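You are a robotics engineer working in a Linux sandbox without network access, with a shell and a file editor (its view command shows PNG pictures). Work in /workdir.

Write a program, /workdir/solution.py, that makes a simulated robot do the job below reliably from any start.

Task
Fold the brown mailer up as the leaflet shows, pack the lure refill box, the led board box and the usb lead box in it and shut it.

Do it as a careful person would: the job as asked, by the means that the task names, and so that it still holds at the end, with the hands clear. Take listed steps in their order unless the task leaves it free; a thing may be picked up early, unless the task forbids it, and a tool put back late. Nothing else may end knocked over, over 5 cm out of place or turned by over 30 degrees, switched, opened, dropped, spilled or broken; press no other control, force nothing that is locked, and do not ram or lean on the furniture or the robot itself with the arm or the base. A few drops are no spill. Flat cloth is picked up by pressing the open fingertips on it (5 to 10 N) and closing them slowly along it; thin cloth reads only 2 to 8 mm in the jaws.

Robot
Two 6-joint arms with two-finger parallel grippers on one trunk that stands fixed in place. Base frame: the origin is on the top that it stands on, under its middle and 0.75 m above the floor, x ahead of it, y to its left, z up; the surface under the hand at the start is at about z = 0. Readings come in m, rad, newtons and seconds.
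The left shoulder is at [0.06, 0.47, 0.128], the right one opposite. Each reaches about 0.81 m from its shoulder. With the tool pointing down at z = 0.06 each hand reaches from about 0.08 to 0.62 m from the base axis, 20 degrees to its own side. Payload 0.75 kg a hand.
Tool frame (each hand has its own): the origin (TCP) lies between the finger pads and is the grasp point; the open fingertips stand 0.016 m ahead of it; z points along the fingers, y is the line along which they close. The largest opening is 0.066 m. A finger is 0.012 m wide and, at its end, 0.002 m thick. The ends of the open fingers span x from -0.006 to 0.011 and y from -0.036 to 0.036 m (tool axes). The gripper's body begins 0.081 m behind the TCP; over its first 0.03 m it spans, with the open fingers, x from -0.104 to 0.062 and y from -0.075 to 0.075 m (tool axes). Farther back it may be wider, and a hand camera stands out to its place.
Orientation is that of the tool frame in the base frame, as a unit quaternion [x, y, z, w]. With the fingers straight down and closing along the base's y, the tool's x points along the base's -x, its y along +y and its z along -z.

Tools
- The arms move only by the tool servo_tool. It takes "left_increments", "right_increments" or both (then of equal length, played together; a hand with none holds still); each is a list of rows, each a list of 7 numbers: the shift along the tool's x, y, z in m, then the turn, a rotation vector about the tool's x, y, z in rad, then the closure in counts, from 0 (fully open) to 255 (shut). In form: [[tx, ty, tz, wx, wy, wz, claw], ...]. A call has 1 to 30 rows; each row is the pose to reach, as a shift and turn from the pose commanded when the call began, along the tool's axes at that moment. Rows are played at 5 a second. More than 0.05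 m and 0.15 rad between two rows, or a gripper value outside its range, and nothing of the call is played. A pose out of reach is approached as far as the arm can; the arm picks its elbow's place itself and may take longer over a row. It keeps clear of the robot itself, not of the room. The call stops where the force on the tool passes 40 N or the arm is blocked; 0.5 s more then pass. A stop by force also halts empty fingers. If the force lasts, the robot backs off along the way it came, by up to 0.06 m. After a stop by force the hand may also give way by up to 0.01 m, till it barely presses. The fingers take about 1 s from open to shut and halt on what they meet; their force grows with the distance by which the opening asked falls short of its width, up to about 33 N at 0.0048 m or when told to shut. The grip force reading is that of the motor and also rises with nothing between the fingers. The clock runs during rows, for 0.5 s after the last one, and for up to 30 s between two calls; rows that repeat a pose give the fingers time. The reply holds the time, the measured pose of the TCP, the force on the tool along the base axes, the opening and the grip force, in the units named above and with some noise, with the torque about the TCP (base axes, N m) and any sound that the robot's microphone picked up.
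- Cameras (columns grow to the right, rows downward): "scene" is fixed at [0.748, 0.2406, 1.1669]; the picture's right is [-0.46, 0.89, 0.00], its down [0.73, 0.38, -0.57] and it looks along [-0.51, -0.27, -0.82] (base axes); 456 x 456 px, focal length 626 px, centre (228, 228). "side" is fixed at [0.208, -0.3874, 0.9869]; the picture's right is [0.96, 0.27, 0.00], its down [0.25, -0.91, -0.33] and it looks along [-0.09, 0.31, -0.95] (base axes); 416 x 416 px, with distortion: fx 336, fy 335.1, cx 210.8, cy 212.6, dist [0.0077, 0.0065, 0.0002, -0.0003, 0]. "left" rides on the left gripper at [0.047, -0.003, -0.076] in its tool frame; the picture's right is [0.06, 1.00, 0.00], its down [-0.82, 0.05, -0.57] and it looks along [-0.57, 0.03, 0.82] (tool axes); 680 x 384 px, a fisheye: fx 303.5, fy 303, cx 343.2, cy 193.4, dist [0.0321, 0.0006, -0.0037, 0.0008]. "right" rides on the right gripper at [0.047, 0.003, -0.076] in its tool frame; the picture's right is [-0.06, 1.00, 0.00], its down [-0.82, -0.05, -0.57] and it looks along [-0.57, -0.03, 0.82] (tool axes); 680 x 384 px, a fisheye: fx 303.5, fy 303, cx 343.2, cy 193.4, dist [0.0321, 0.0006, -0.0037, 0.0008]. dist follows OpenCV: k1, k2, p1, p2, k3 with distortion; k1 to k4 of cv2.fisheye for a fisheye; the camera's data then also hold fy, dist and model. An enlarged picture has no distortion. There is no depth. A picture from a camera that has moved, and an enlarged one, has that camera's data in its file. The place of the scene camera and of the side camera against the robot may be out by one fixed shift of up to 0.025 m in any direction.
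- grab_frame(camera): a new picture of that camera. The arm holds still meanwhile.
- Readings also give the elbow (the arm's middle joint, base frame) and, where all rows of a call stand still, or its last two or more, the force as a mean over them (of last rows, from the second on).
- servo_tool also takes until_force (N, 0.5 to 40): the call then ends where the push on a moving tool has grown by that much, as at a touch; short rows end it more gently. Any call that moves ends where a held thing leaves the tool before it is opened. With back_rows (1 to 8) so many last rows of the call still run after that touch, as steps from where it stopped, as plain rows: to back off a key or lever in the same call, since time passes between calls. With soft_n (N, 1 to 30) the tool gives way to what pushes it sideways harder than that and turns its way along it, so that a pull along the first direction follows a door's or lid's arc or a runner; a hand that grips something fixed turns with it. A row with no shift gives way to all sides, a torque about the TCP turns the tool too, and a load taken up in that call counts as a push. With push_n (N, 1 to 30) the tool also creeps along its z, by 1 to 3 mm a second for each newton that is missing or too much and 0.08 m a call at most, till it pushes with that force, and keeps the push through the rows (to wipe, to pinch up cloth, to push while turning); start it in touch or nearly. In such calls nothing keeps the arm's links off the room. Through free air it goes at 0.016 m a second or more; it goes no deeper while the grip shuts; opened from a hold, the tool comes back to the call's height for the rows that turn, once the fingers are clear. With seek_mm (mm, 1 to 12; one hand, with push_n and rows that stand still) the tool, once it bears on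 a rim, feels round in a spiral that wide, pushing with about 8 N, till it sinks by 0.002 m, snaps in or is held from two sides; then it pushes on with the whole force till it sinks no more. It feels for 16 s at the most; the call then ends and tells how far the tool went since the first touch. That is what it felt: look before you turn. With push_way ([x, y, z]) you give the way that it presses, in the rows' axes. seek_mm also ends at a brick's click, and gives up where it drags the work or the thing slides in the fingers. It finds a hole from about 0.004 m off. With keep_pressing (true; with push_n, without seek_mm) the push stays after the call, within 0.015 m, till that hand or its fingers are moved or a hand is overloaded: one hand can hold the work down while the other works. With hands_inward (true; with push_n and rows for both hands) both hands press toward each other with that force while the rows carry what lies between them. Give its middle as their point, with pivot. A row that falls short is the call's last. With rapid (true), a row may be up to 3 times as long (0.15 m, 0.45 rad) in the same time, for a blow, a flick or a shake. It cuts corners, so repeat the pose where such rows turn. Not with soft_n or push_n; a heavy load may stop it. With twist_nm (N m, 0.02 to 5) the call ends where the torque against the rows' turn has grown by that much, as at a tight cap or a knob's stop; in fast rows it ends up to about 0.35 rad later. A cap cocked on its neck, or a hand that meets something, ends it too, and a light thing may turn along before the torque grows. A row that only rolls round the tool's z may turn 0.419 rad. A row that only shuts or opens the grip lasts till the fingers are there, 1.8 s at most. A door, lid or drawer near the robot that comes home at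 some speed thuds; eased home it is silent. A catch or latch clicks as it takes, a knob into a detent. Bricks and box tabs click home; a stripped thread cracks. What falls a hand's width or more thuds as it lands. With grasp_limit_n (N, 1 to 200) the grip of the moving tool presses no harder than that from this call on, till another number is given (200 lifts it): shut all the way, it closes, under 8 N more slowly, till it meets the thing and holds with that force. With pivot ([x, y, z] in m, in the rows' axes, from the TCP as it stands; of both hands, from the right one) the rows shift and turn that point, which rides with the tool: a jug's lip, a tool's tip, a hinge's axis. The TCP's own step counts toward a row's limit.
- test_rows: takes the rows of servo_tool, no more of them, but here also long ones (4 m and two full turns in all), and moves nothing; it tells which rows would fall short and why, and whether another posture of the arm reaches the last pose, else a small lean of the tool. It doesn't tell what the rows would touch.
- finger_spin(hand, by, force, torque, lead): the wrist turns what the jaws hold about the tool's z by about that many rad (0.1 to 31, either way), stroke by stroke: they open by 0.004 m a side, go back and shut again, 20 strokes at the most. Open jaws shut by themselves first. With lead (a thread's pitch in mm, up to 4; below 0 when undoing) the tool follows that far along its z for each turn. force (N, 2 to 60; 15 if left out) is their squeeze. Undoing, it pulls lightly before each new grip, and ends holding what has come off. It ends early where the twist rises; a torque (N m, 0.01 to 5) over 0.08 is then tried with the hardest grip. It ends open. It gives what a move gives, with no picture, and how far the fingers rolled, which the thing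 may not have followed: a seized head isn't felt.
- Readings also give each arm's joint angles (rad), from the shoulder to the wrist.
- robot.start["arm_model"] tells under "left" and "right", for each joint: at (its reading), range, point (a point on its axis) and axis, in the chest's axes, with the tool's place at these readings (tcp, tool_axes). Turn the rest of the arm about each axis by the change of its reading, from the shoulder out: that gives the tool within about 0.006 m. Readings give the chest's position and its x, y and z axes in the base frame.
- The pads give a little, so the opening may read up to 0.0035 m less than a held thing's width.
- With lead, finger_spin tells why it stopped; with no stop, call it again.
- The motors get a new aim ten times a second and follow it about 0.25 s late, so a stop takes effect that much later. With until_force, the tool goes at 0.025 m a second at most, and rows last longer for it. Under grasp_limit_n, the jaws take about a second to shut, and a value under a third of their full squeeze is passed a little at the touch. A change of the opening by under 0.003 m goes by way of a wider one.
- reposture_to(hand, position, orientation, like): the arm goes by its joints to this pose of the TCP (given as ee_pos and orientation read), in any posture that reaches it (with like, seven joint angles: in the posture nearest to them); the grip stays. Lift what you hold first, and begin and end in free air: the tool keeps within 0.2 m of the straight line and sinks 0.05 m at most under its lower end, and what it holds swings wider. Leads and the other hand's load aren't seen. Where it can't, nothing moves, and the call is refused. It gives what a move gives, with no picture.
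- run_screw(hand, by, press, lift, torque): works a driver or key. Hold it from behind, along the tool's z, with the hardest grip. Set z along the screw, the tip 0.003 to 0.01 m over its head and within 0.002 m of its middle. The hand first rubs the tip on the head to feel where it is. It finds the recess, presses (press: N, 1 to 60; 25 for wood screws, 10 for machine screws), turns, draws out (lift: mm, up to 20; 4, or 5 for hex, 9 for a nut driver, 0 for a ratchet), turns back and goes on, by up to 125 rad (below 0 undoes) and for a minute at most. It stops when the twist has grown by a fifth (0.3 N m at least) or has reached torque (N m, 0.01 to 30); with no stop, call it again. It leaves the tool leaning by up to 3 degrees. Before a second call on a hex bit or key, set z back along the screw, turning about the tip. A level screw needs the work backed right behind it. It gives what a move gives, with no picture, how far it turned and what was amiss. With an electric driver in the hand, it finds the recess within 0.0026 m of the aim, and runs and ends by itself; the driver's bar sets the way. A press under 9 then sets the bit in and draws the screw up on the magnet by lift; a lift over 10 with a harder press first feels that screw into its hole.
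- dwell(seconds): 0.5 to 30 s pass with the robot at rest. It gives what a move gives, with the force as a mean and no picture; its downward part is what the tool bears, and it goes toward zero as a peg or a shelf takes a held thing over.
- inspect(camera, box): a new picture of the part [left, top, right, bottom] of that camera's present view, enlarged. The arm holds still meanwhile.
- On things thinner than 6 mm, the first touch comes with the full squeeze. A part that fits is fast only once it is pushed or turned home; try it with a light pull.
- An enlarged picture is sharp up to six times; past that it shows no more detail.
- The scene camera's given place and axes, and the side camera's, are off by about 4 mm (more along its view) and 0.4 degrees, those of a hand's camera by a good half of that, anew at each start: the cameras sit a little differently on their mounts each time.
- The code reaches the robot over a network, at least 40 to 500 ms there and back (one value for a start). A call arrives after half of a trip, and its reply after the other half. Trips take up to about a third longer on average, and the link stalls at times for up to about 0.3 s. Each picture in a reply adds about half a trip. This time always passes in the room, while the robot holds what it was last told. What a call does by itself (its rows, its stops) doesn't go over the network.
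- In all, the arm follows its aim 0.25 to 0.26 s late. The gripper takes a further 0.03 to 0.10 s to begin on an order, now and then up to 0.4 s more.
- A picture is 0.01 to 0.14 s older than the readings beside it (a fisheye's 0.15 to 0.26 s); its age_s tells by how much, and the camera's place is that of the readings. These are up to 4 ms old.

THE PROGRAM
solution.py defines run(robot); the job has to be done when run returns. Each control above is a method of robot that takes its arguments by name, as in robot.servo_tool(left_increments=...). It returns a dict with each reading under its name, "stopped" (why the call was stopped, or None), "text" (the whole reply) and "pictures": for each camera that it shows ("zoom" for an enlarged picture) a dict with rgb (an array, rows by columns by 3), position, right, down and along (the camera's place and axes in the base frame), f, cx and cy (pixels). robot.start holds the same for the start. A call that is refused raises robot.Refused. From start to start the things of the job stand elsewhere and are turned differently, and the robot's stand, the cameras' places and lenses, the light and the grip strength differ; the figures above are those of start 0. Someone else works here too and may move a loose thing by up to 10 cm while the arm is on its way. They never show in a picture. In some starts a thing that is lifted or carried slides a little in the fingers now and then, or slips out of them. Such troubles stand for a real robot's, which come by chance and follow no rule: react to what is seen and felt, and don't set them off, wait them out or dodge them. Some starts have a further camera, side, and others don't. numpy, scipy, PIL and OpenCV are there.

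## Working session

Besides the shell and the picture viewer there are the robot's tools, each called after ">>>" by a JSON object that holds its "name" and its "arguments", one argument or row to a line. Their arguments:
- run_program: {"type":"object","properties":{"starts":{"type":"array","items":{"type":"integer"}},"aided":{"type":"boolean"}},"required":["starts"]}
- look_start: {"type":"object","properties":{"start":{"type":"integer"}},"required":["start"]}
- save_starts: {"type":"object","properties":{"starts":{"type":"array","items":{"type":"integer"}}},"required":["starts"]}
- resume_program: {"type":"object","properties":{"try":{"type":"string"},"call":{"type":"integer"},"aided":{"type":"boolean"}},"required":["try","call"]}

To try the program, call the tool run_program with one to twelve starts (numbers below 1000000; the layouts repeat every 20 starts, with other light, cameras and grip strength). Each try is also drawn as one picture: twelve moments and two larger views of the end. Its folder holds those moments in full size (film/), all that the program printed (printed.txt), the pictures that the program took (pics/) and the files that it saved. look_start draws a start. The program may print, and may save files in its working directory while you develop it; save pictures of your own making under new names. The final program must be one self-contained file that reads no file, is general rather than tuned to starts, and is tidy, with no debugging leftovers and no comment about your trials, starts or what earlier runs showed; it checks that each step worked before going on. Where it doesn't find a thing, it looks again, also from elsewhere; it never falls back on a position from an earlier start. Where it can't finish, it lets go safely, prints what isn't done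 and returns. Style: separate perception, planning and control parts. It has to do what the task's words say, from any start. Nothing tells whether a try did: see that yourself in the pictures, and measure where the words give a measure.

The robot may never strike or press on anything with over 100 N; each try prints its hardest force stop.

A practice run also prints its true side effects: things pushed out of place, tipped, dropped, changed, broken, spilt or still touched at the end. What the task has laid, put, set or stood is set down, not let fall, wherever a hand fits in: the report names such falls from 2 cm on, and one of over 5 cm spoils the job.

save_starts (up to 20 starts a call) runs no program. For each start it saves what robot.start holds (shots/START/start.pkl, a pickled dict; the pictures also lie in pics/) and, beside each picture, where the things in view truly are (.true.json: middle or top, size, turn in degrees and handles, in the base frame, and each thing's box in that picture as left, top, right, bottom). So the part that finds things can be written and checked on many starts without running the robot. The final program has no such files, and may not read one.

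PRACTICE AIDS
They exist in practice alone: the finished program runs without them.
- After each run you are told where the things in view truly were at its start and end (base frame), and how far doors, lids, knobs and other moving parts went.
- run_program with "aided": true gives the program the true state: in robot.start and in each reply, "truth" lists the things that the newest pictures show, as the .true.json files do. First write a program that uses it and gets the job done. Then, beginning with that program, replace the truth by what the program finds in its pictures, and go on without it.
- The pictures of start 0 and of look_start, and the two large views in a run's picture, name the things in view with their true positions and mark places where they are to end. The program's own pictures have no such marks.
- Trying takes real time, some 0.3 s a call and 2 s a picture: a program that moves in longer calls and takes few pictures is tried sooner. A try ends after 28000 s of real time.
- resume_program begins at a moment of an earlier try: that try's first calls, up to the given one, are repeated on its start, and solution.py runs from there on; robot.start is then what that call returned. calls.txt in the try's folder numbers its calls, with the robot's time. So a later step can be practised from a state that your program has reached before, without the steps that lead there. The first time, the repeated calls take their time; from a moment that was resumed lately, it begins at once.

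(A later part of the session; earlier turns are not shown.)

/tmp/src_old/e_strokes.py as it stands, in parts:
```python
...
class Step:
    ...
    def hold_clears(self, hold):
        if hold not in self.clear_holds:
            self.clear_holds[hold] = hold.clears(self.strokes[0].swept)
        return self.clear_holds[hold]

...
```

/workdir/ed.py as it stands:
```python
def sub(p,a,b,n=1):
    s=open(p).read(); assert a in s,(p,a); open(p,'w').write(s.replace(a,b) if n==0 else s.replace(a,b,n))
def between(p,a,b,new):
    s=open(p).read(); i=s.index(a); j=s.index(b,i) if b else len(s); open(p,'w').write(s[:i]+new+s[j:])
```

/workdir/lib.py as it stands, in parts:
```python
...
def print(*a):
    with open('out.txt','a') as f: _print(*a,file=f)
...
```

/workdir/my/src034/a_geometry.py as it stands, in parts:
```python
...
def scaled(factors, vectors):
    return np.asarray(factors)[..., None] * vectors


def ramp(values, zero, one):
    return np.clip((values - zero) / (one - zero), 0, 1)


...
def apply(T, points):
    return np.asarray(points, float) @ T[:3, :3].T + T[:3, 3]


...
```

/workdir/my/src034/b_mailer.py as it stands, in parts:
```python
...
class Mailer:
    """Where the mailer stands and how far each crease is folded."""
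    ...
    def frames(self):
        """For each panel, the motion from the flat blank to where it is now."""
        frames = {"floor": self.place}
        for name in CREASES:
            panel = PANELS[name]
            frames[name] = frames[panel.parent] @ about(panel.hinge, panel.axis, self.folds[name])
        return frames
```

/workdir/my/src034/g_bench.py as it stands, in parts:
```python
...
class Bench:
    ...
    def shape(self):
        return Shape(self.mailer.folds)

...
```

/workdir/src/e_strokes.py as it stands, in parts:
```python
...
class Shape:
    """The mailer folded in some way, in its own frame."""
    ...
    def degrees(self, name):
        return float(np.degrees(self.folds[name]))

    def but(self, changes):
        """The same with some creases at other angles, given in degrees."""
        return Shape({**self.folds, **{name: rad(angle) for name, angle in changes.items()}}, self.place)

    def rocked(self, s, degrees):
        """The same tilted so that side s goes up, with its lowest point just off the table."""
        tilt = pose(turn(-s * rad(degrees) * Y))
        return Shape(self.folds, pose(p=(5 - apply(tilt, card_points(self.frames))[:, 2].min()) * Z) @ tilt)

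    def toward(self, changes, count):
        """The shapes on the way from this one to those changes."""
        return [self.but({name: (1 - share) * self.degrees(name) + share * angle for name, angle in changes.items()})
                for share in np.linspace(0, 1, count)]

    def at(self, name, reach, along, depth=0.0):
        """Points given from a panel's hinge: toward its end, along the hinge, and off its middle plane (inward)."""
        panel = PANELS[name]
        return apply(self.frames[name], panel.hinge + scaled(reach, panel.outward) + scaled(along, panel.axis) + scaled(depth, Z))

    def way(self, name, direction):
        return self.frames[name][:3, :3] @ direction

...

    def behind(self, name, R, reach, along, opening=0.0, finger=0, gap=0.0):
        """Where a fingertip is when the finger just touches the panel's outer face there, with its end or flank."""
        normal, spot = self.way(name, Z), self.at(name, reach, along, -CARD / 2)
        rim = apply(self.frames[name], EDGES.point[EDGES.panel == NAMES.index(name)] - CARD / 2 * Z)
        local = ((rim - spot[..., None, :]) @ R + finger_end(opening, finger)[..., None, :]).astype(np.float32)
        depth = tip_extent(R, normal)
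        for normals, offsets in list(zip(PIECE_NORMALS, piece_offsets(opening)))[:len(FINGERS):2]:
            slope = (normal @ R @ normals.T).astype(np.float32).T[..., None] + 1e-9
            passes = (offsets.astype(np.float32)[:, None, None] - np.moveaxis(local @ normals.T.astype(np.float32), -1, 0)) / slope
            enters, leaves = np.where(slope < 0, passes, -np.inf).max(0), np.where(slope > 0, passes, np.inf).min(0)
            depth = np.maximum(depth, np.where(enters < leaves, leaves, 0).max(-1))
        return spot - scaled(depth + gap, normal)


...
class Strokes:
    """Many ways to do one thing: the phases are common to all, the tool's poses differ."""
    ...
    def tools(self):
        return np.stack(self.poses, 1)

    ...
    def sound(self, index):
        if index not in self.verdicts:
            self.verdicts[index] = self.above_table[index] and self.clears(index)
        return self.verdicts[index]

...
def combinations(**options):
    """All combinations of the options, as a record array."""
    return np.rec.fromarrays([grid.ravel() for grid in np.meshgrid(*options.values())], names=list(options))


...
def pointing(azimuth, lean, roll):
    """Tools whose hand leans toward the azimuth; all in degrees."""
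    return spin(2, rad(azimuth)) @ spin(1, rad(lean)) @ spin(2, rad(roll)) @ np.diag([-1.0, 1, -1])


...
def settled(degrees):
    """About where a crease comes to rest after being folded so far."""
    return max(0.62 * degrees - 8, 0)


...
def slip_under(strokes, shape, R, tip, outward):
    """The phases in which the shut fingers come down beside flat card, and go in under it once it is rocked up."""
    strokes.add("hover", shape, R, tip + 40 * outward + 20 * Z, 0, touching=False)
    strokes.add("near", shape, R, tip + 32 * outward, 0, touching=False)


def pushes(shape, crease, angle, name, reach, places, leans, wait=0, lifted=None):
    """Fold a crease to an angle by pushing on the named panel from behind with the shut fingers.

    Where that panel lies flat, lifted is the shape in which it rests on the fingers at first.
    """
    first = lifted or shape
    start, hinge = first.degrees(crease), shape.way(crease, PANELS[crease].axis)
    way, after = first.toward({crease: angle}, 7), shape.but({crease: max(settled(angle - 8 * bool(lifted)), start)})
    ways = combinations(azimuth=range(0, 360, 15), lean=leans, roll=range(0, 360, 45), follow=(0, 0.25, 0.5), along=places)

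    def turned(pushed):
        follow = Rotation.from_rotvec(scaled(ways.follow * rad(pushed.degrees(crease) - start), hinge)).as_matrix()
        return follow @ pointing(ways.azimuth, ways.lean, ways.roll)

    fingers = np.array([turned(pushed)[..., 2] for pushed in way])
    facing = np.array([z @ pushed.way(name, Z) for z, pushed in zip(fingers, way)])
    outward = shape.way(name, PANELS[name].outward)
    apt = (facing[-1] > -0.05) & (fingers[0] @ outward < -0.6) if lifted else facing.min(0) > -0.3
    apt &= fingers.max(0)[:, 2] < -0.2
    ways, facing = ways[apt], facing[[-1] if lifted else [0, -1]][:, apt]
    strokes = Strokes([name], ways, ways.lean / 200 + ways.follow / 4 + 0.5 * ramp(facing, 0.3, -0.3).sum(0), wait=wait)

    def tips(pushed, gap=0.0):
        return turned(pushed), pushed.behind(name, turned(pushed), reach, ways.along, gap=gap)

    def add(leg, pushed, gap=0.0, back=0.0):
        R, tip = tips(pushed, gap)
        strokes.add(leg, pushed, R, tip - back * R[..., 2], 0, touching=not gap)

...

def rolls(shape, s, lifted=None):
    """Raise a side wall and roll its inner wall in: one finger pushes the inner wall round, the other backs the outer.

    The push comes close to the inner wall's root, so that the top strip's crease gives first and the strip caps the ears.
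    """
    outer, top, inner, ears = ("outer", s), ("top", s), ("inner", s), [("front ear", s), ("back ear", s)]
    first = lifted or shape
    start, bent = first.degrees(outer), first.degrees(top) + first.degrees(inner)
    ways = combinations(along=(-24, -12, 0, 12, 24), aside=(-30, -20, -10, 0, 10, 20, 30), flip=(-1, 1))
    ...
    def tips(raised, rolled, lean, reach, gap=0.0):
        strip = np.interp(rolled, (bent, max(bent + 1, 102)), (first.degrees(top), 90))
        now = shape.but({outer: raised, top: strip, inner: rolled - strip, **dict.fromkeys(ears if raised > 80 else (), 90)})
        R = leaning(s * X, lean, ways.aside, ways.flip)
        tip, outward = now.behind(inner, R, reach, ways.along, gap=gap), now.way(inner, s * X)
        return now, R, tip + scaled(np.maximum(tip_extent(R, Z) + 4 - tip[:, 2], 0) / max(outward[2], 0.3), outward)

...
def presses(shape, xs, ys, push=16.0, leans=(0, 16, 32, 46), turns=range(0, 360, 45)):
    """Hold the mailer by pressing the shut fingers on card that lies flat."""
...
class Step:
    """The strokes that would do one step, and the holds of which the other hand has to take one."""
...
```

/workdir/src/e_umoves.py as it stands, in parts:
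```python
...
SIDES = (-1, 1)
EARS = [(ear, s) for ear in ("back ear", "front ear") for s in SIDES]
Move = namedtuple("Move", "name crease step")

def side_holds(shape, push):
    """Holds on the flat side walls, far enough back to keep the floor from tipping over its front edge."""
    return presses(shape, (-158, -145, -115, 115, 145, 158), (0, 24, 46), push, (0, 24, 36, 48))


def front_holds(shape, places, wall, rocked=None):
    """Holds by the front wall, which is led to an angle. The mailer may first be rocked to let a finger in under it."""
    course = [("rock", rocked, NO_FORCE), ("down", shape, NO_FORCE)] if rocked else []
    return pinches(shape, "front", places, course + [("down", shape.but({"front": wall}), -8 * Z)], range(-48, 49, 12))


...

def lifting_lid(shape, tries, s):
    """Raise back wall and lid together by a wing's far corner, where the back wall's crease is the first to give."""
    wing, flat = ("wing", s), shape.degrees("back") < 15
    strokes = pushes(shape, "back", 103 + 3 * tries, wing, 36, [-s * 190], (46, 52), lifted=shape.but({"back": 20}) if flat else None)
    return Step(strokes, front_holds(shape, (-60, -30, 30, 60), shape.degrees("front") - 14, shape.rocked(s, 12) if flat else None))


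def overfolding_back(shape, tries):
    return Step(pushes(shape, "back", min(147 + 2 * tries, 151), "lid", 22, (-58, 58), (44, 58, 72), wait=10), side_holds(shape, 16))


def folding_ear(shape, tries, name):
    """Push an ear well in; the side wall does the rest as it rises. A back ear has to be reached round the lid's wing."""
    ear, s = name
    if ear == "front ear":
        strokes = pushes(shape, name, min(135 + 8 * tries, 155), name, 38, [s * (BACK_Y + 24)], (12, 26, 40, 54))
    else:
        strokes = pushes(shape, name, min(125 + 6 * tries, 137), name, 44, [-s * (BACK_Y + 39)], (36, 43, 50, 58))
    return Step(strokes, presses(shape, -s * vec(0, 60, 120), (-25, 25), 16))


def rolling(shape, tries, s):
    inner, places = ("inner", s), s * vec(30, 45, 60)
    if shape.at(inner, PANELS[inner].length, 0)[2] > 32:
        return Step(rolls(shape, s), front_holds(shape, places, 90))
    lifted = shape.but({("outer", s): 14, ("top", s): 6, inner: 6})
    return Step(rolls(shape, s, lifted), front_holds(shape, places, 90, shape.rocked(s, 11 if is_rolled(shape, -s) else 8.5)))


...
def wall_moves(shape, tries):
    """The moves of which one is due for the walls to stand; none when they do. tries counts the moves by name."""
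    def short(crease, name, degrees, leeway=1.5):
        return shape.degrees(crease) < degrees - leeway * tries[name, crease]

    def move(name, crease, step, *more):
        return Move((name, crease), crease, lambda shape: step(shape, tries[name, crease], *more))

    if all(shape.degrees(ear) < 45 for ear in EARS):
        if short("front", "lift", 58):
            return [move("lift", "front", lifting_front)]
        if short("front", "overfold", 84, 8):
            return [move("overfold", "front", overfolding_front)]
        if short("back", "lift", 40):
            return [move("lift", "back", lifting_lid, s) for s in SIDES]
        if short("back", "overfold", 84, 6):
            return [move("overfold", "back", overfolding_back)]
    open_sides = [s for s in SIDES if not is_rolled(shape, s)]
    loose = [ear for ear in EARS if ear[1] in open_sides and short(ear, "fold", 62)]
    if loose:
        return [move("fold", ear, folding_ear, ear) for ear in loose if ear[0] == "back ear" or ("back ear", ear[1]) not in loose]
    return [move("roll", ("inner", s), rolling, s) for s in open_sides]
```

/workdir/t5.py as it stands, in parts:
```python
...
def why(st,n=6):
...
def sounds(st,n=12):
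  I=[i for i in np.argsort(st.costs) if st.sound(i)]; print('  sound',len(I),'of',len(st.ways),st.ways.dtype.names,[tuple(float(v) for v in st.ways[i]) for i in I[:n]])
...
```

```bash
cd /workdir; python3 - <<'E'
from ed import *
F='src/e_strokes.py'
sub(F,'''    def behind(self, name, R, reach, along, opening=0.0, finger=0, gap=0.0):
        """Where a fingertip is when the finger just touches the panel's outer face there, with its end or flank."""
        normal, spot = self.way(name, Z), self.at(name, reach, along, -CARD / 2)
        rim = apply(self.frames[name], EDGES.point[EDGES.panel == NAMES.index(name)] - CARD / 2 * Z)
''','''    def behind(self, names, R, reach, along, opening=0.0, finger=0, gap=0.0):
        """Where a fingertip is when it just touches the first panel's outer face there, or its flank any of the panels."""
        normal, spot = self.way(names[0], Z), self.at(names[0], reach, along, -CARD / 2)
        rim = np.vstack([apply(self.frames[name], EDGES.point[EDGES.panel == NAMES.index(name)] - CARD / 2 * Z) for name in names])
''')
sub(F,"def pushes(shape, crease, angle, name, reach,","def pushes(shape, crease, angle, names, reach,")
sub(F,"on the named panel from behind","on the first of the named panels from behind")
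sub(F,"    first = lifted or shape\n    start, hinge","    first, name = lifted or shape, names[0]\n    start, hinge")
sub(F,"Strokes([name], ways, ways.lean / 200","Strokes(names, ways, ways.lean / 200")
sub(F,"pushed.behind(name, turned","pushed.behind(names, turned")
sub(F,"now.behind(inner,","now.behind([inner],")
F='src/e_umoves.py'
sub(F,'tries, wing, 36,','tries, [wing], 36,')
sub(F,'(46, 52), lifted','(46, 52), 8, lifted')
sub(F,'155), name, 38','155), [name], 38'); sub(F,'137), name, 44','137), [name], 44')
between(F,'def overfolding_back','def folding_ear','''def overfolding_back(shape, tries):
    """Push at the lid's root, so that the lid's own crease holds; while the lid hangs low, the finger lifts it by a wing."""
    strokes = pushes(shape, "back", min(147 + 2 * tries, 151), ["lid", *WINGS], 22, (-62, 62), (44, 56, 68), 10)
    return Step(strokes, side_holds(shape, 16))


''')
sub(F,'Move = namedtuple','WINGS = [("wing", s) for s in SIDES]\nMove = namedtuple')
E
cat > t6.py <<'E'
from t5 import *
for a in (38,45,52,60):
  sh=Shape(Mailer(np.eye(4)).folds).but({'front':80,'back':a})
  t=time.time(); st=overfolding_back(sh,0); print(a,len(st.strokes.ways),time.time()-t); why(st.strokes); sounds(st.strokes,5)
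  I=[i for i in np.argsort(st.strokes.costs) if st.strokes.sound(i)]
  if I:
    for T,p in zip(st.strokes.tools[I[0]],st.strokes.phases): print(p.leg,apply(T,TIP*Z).round(0),end='; ')
E
timeout 300 python3 t6.py
```

```text
38 1392 1.3465232849121094
  why [('1near P tuck', 86), ('2fold P tuck', 84), ('0hover P tuck', 81), ('1near f lid', 78), ('3fold P tuck', 62), ('0hover f lid', 61)]
  sound 0 of 1392 ('azimuth', 'lean', 'roll', 'follow', 'along') []
45 1584 1.37026047706604
  why [('1near P tuck', 85), ('2fold P tuck', 80), ('0hover P tuck', 75), ('1near f lid', 74), ('3fold P tuck', 55), ('0hover f lid', 54)]
  sound 0 of 1584 ('azimuth', 'lean', 'roll', 'follow', 'along') []
52 1584 1.4373583793640137
  why [('1near P tuck', 80), ('2fold P tuck', 68), ('0hover P tuck', 67), ('1near f lid', 66), ('0hover f lid', 44), ('1near m tuck', 43)]
  sound 24 of 1584 ('azimuth', 'lean', 'roll', 'follow', 'along') [(120.0, 68.0, 135.0, 0.0, -62.0), (60.0, 68.0, 225.0, 0.0, 62.0), (135.0, 68.0, 135.0, 0.0, -62.0), (45.0, 68.0, 225.0, 0.0, 62.0), (105.0, 68.0, 45.0, 0.25, -62.0)]
hover [-79. 151.  71.]; near [-63. 123.  58.]; fold [-63.  94.  79.]; fold [-63.  70.  86.]; fold [-63.  46.  87.]; fold [-63.  23.  81.]; fold [-63.   2.  68.]; fold [-63. -13.  53.]; back [-63.   2.  68.]; back [-63.  23.  81.]; back [-63.  46.  87.]; back [-63.  70.  86.]; back [-63.  83.  85.]; leave [-79. 113.  98.]; 60 1776 1.650400161743164
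  why [('1near P tuck', 71), ('2fold P tuck', 58), ('0hover P tuck', 56), ('1near f lid', 48), ('3fold P tuck', 42), ('11back P tuck', 42)]
  sound 132 of 1776 ('azimuth', 'lean', 'roll', 'follow', 'along') [(120.0, 56.0, 135.0, 0.0, -62.0), (60.0, 56.0, 225.0, 0.0, 62.0), (120.0, 56.0, 45.0, 0.0, -62.0), (60.0, 56.0, 315.0, 0.0, 62.0), (45.0, 56.0, 135.0, 0.0, 62.0)]
hover [-77. 142.  85.]; near [-63. 117.  65.]; fold [-63.  85.  83.]; fold [-63.  63.  87.]; fold [-63.  40.  86.]; fold [-63.  19.  80.]; fold [-63.   0.  67.]; fold [-63. -14.  52.]; back [-63.   0.  67.]; back [-63.  19.  80.]; back [-63.  40.  86.]; back [-63.  63.  87.]; back [-63.  84.  85.]; leave [-77. 111. 104.]; 
```

```bash
cd /workdir; python3 - <<'E'
from ed import *
F='src/e_strokes.py'
between(F,'def pushes(','def rolls(','''def pushes(shape, crease, angle, names, spots, leans, wait=0, lifted=None):
    """Fold a crease to an angle by pushing on the first of the named panels from behind with the shut fingers.

    spots gives the fingertips' place on the panel (reach, along) for angles of the crease.
    Where the panel lies flat, lifted is the shape in which it rests on the fingers at first.
    """
    first, name = lifted or shape, names[0]
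    start, hinge = first.degrees(crease), shape.way(crease, PANELS[crease].axis)
    way, after = first.toward({crease: angle}, 8), shape.but({crease: max(settled(angle - 6), start)})
    ways = combinations(azimuth=range(0, 360, 15), lean=leans, roll=range(0, 360, 45), follow=(0, 0.25, 0.5))

    def turned(pushed):
        follow = Rotation.from_rotvec(scaled(ways.follow * rad(pushed.degrees(crease) - start), hinge)).as_matrix()
        return follow @ pointing(ways.azimuth, ways.lean, ways.roll)

    def spot(pushed):
        return [np.interp(pushed.degrees(crease), list(spots), part) for part in zip(*spots.values())]

    fingers = np.array([turned(pushed)[..., 2] for pushed in way])
    facing = np.array([z @ pushed.way(name, Z) for z, pushed in zip(fingers, way)])
    outward = np.sign(spot(first)[1]) * shape.way(name, PANELS[name].axis)
    from_side = len(names) > 1
    apt = (facing[-1] > -0.25) & (fingers[0] @ outward < -0.5) if from_side else facing.min(0) > -0.3
    apt &= fingers.max(0)[:, 2] < -0.2
    ways, facing = ways[apt], facing[[-1] if from_side else [0, -1]][:, apt]
    strokes = Strokes(names, ways, ways.lean / 200 + ways.follow / 4 + 0.5 * ramp(facing, 0.3, -0.3).sum(0), wait=wait)

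    def tips(pushed, gap=0.0):
        return turned(pushed), pushed.behind(names, turned(pushed), *spot(pushed), gap=gap)

    def add(leg, pushed, gap=0.0, back=0.0):
        R, tip = tips(pushed, gap)
        strokes.add(leg, pushed, R, tip - back * R[..., 2], 0, touching=not gap)

    if lifted:
        slip_under(strokes, shape, *tips(lifted), outward)
        add("near", lifted)
    else:
        add("hover", shape, 9, 35)
        add("near", shape, 9)
    for pushed in way[1:]:
        add("fold", pushed)
    for pushed in way[-2::-1]:
        if pushed.folds[crease] > after.folds[crease]:
            add("back", pushed)
    add("back", after, 12)
    add("leave", after, 14, 35)
    return strokes


''')
F='src/e_umoves.py'
between(F,'def lifting_lid','def rolling','''def lifting_lid(shape, tries, s):
    """Raise back wall and lid together by a wing's far corner, where the back wall's crease is the first to give."""
    flat = shape.degrees("back") < 15
    strokes = pushes(shape, "back", 84, ["lid", *WINGS], {0: (70, s * 118)}, (46, 52), lifted=shape.but({"back": 20}) if flat else None)
    return Step(strokes, front_holds(shape, (-60, -30, 30, 60), shape.degrees("front") - 6, shape.rocked(s, 12) if flat else None))


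def overfolding_back(shape, tries, s):
    """The fingers take the lid by a wing and then move to its root, so that its own crease holds."""
    spots = {65: (70, s * 118), 115: (22, s * 62)}
    return Step(pushes(shape, "back", min(147 + 2 * tries, 151), ["lid", *WINGS], spots, (38, 48, 58, 68), 10), side_holds(shape, 16))


def folding_ear(shape, tries, name):
    """Push an ear well in; the side wall does the rest as it rises. A back ear has to be reached round the lid's wing."""
    ear, s = name
    if ear == "front ear":
        strokes = pushes(shape, name, min(135 + 8 * tries, 155), [name], {0: (38, s * (BACK_Y + 24))}, (12, 26, 40, 54))
    else:
        strokes = pushes(shape, name, min(128 + 6 * tries, 137), [name], {0: (44, -s * (BACK_Y + 39))}, (36, 43, 50, 58))
    return Step(strokes, presses(shape, -s * vec(0, 60, 120), (-25, 25), 16))


''')
sub(F,'short("back", "lift", 40)','short("back", "lift", 28)')
sub(F,'[move("overfold", "back", overfolding_back)]','[move("overfold", "back", overfolding_back, s) for s in SIDES]')
E
cat > t6.py <<'E'
from t5 import *
def show(st):
  why(st.strokes); sounds(st.strokes,5)
  I=[i for i in np.argsort(st.strokes.costs) if st.strokes.sound(i)]
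  if I:
    for T,p in zip(st.strokes.tools[I[0]],st.strokes.phases): print(p.leg,apply(T,TIP*Z).round(0),end='; ')
  print()
st=lifting_lid(Shape(Mailer(np.eye(4)).folds).but({'front':80}),0,1); show(st); print(sum(st.hold_clears(i) for i in range(len(st.holds.ways))))
for a in (26,36,75):
  sh=Shape(Mailer(np.eye(4)).folds).but({'front':80,'back':a})
  t=time.time(); st=overfolding_back(sh,0,1); print(a,len(st.strokes.ways),time.time()-t); show(st)
E
timeout 300 python3 t6.py
```

```text
  why [('1near table', 26), ('2near table', 26), ('0hover table', 4), ('3fold table', 1)]
  sound 106 of 160 ('azimuth', 'lean', 'roll', 'follow') [(45.0, 46.0, 180.0, 0.0), (45.0, 46.0, 225.0, 0.0), (45.0, 46.0, 45.0, 0.0), (45.0, 46.0, 90.0, 0.0), (45.0, 46.0, 135.0, 0.0)]
hover [157. 194.  33.]; near [149. 194.  13.]; near [117. 194.  13.]; fold [117. 187.  39.]; fold [117. 175.  66.]; fold [117. 161.  87.]; fold [117. 142. 105.]; fold [117. 120. 119.]; fold [117.  99. 129.]; fold [117.  76. 134.]; back [117.  99. 129.]; back [117. 120. 119.]; back [117. 142. 105.]; back [117. 161.  87.]; back [117. 180.  62.]; leave [135. 199.  85.]; 
44
26 512 0.6342363357543945
  why [('1near table', 83), ("6fold P ('wing', 1)", 56), ("10back P ('wing', 1)", 56), ("6fold c ('wing', 1)", 49), ("10back c ('wing', 1)", 49), ("7fold P ('wing', 1)", 43)]
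  sound 75 of 512 ('azimuth', 'lean', 'roll', 'follow') [(15.0, 38.0, 270.0, 0.0), (15.0, 38.0, 225.0, 0.0), (30.0, 38.0, 45.0, 0.0), (30.0, 38.0, 0.0, 0.0), (15.0, 38.0, 315.0, 0.0)]
hover [139. 207.  31.]; near [118. 202.   3.]; fold [118. 181.  62.]; fold [118. 143. 105.]; fold [104. 105. 114.]; fold [ 85.  63. 107.]; fold [65. 28. 85.]; fold [62.  6. 71.]; fold [ 62. -13.  52.]; back [62.  6. 71.]; back [65. 28. 85.]; back [ 85.  63. 107.]; back [102. 113. 112.]; leave [123. 120. 139.]; 
36 528 0.5636992454528809
  why [("6fold P ('wing', 1)", 65), ("10back P ('wing', 1)", 65), ("6fold c ('wing', 1)", 47), ("10back c ('wing', 1)", 47), ("7fold P ('wing', 1)", 46), ("9back P ('wing', 1)", 46)]
  sound 141 of 528 ('azimuth', 'lean', 'roll', 'follow') [(0.0, 38.0, 0.0, 0.0), (15.0, 38.0, 180.0, 0.0), (15.0, 38.0, 270.0, 0.0), (15.0, 38.0, 225.0, 0.0), (30.0, 38.0, 0.0, 0.0)]
hover [141. 204.  51.]; near [119. 204.  23.]; fold [119. 164.  85.]; fold [116. 127. 112.]; fold [ 99.  96. 112.]; fold [ 81.  61. 102.]; fold [63. 26. 80.]; fold [63.  5. 68.]; fold [ 63. -12.  52.]; back [63.  5. 68.]; back [63. 26. 80.]; back [ 81.  61. 102.]; back [ 99.  96. 112.]; back [103. 116. 111.]; leave [125. 118. 138.]; 
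75 568 0.6589293479919434
  why [("5fold P ('wing', 1)", 63), ("11back P ('wing', 1)", 63), ("6fold P ('wing', 1)", 52), ("10back P ('wing', 1)", 52), ("5fold c ('wing', 1)", 49), ("11back c ('wing', 1)", 49)]
  sound 179 of 568 ('azimuth', 'lean', 'roll', 'follow') [(0.0, 38.0, 0.0, 0.0), (30.0, 38.0, 315.0, 0.0), (15.0, 38.0, 0.0, 0.0), (30.0, 38.0, 270.0, 0.0), (30.0, 38.0, 180.0, 0.0)]
hover [130. 122. 138.]; near [108. 122. 111.]; fold [ 97.  92. 111.]; fold [ 85.  69. 106.]; fold [74. 37. 92.]; fold [63. 25. 80.]; fold [63. 10. 72.]; fold [63. -1. 63.]; fold [ 63. -12.  52.]; back [63. -1. 63.]; back [63. 10. 72.]; back [63. 25. 80.]; back [74. 37. 92.]; back [ 85.  69. 106.]; back [ 97.  92. 111.]; back [103. 116. 111.]; leave [125. 118. 138.]; 
```

```bash
cd /workdir; (V=1 timeout 400 python3 mock.py 8 > /tmp/m8.txt 2>&1 &) ; V=1 timeout 400 python3 mock.py 4 | cut -c1-150 | tail -14; sleep 5; tail -14 /tmp/m8.txt | cut -c1-150; sed -n 1,400p src/d_vision.py | grep -n "def \|^class "
```

```text
 plan ('overfold', 'front') 0.4 R:alo=-45,asi=-16,fli=-1 0s t=61
 slide R:alo=40,asi=0,fli=1 [ 269. -150.  112.] -> [309. -70. 152.] 5
 plan ('lift', 'back') 0.24 R:azi=150,lea=46,rol=315,fol=0 L:alo=-60,asi=0,fli=1 3s t=97
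 slide R:alo=40,asi=0,fli=1 [309. -70. 152.] -> [ 349. -170.  152.] 6
 plan ('overfold', 'back') 0.64 R:azi=150,lea=38,rol=45,fol=0 L:x=158,y=0,azi=0,lea=36,rol=90 10s t=152
 plan ('fold', ('back ear', -1)) 1.68 R:azi=150,lea=50,rol=270,fol=0.5 L:x=120,y=-25,azi=0,lea=16,rol=0 0s t=183
 plan ('fold', ('front ear', -1)) 0.86 R:azi=135,lea=12,rol=180,fol=0 L:x=120,y=-25,azi=0,lea=16,rol=0 1s t=212
 slide R:alo=40,asi=0,fli=1 [ 349. -170.  152.] -> [ 349. -150.  -78.] 14
 plan ('fold', ('back ear', 1)) 0.7 R:azi=15,lea=58,rol=90,fol=0.25 L:x=-120,y=-25,azi=150,lea=16,rol=135 5s t=265
 plan ('fold', ('front ear', 1)) 0.85 R:azi=60,lea=12,rol=180,fol=0 L:x=-120,y=-25,azi=150,lea=16,rol=135 0s t=294
 plan ('roll', ('inner', 1)) 1.46 R:alo=24,asi=10,fli=-1 L:alo=45,asi=24,fli=-1 0s t=319
 slide R:alo=40,asi=0,fli=1 [ 349. -150.  -78.] -> [ 249. -110.  142.] 15
 plan ('roll', ('inner', -1)) 0.52 R:alo=0,asi=0,fli=-1 L:alo=-45,asi=-12,fli=-1 4s t=381
4 ok [ 249. -110.  142.] slides 4 sim 423 cpu 33 0.3 0.4 0.4 0.4 0.2 0.6 1.7 0.9 0.7 0.9 1.5 0.5
 plan ('lift', 'front') 0.26 R:alo=62,asi=0,fli=1 0s t=24
 plan ('lift', 'front') 0.62 L:alo=30,asi=16,fli=1 0s t=40
 plan ('overfold', 'front') 0.0 R:alo=0,asi=0,fli=1 0s t=67
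 plan ('lift', 'back') 0.6 L:azi=180,lea=52,rol=225,fol=0 R:alo=-60,asi=0,fli=1 0s t=91
 plan ('overfold', 'back') 1.54 L:azi=165,lea=38,rol=45,fol=0 R:x=158,y=0,azi=300,lea=48,rol=225 1s t=124
 plan ('fold', ('back ear', -1)) 1.12 L:azi=165,lea=58,rol=270,fol=0.25 R:x=120,y=-25,azi=0,lea=0,rol=315 0s t=157
 plan ('fold', ('front ear', -1)) 0.48 L:azi=165,lea=12,rol=180,fol=0 R:x=120,y=-25,azi=0,lea=0,rol=315 0s t=187
 slide R:alo=40,asi=0,fli=1 [ 206.  -16. -109.] -> [226. -16.  41.] 16
 plan ('fold', ('back ear', 1)) 0.41 L:azi=30,lea=50,rol=270,fol=0.5 R:x=-60,y=-25,azi=0,lea=0,rol=270 5s t=234
 plan ('fold', ('front ear', 1)) 0.74 L:azi=15,lea=12,rol=0,fol=0 R:x=-120,y=-25,azi=150,lea=16,rol=135 1s t=265
 plan ('roll', ('inner', 1)) 1.18 L:alo=0,asi=0,fli=1 R:alo=60,asi=12,fli=1 0s t=291
 slide R:alo=40,asi=30,fli=-1 [226. -16.  41.] -> [306.  44. 101.] 7
 plan ('roll', ('inner', -1)) 0.55 R:alo=-12,asi=0,fli=-1 L:alo=-45,asi=-12,fli=-1 6s t=358
8 ok [306.  44. 101.] slides 2 sim 402 cpu 21 0.2 0.3 0.6 0.0 0.6 1.5 1.1 0.5 0.4 0.7 1.2 0.6
7:class View:
10:    def __init__(self, picture, source=None, read_q=None):
26:    def project(self, points, camera=None):
39:    def rays(self, pixels):
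48:    def hide_robot(self, arms, own=None, border=4):
71:    def sample(layer, pixels, outside=0):
79:def make_edges(spacing=5.0):
83:    def trace(index, a, b, outward):
103:def first_hit(frames, eye, targets):
119:def outline_in(view, frames):
147:def find_steps(view, outline, reach):
168:class Fit(namedtuple("Fit", "x covariance met due")):
172:    def share(self):
176:    def merit(self):
180:def fit_outline(views, unpack, spread, reaches, start):
187:    def misses(params):
215:    def tally(outlines, counted):
222:def agreement(views, mailer, cameras, blur):
235:def fit_best(views, unpack, spread, starts, reach, enough=lambda fit: fit.share > 0.85):
248:def likely_starts(views, unpack, spread, count, reach):
255:class Sight(namedtuple("Sight", "mailer share doubts")):
256:    def doubtful(self, creases):
260:def measure(views, expected, before):
272:    def unpack(x):
277:    def missed(fit):
280:    def search(starts):
301:def find_tips(view, mount):
315:class Calibration:
320:    def __init__(self):
325:    def camera(self, shot, errors=None):
331:    def count(self, source):
334:    def sight(self, view, blank):
345:        def unpack(x):
354:    def solve(self, blank):
359:        def unpack(z):
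363:        def misses(z):
387:def contrast(view, pattern, places):
399:def place_grid(xs, ys, degrees):
```

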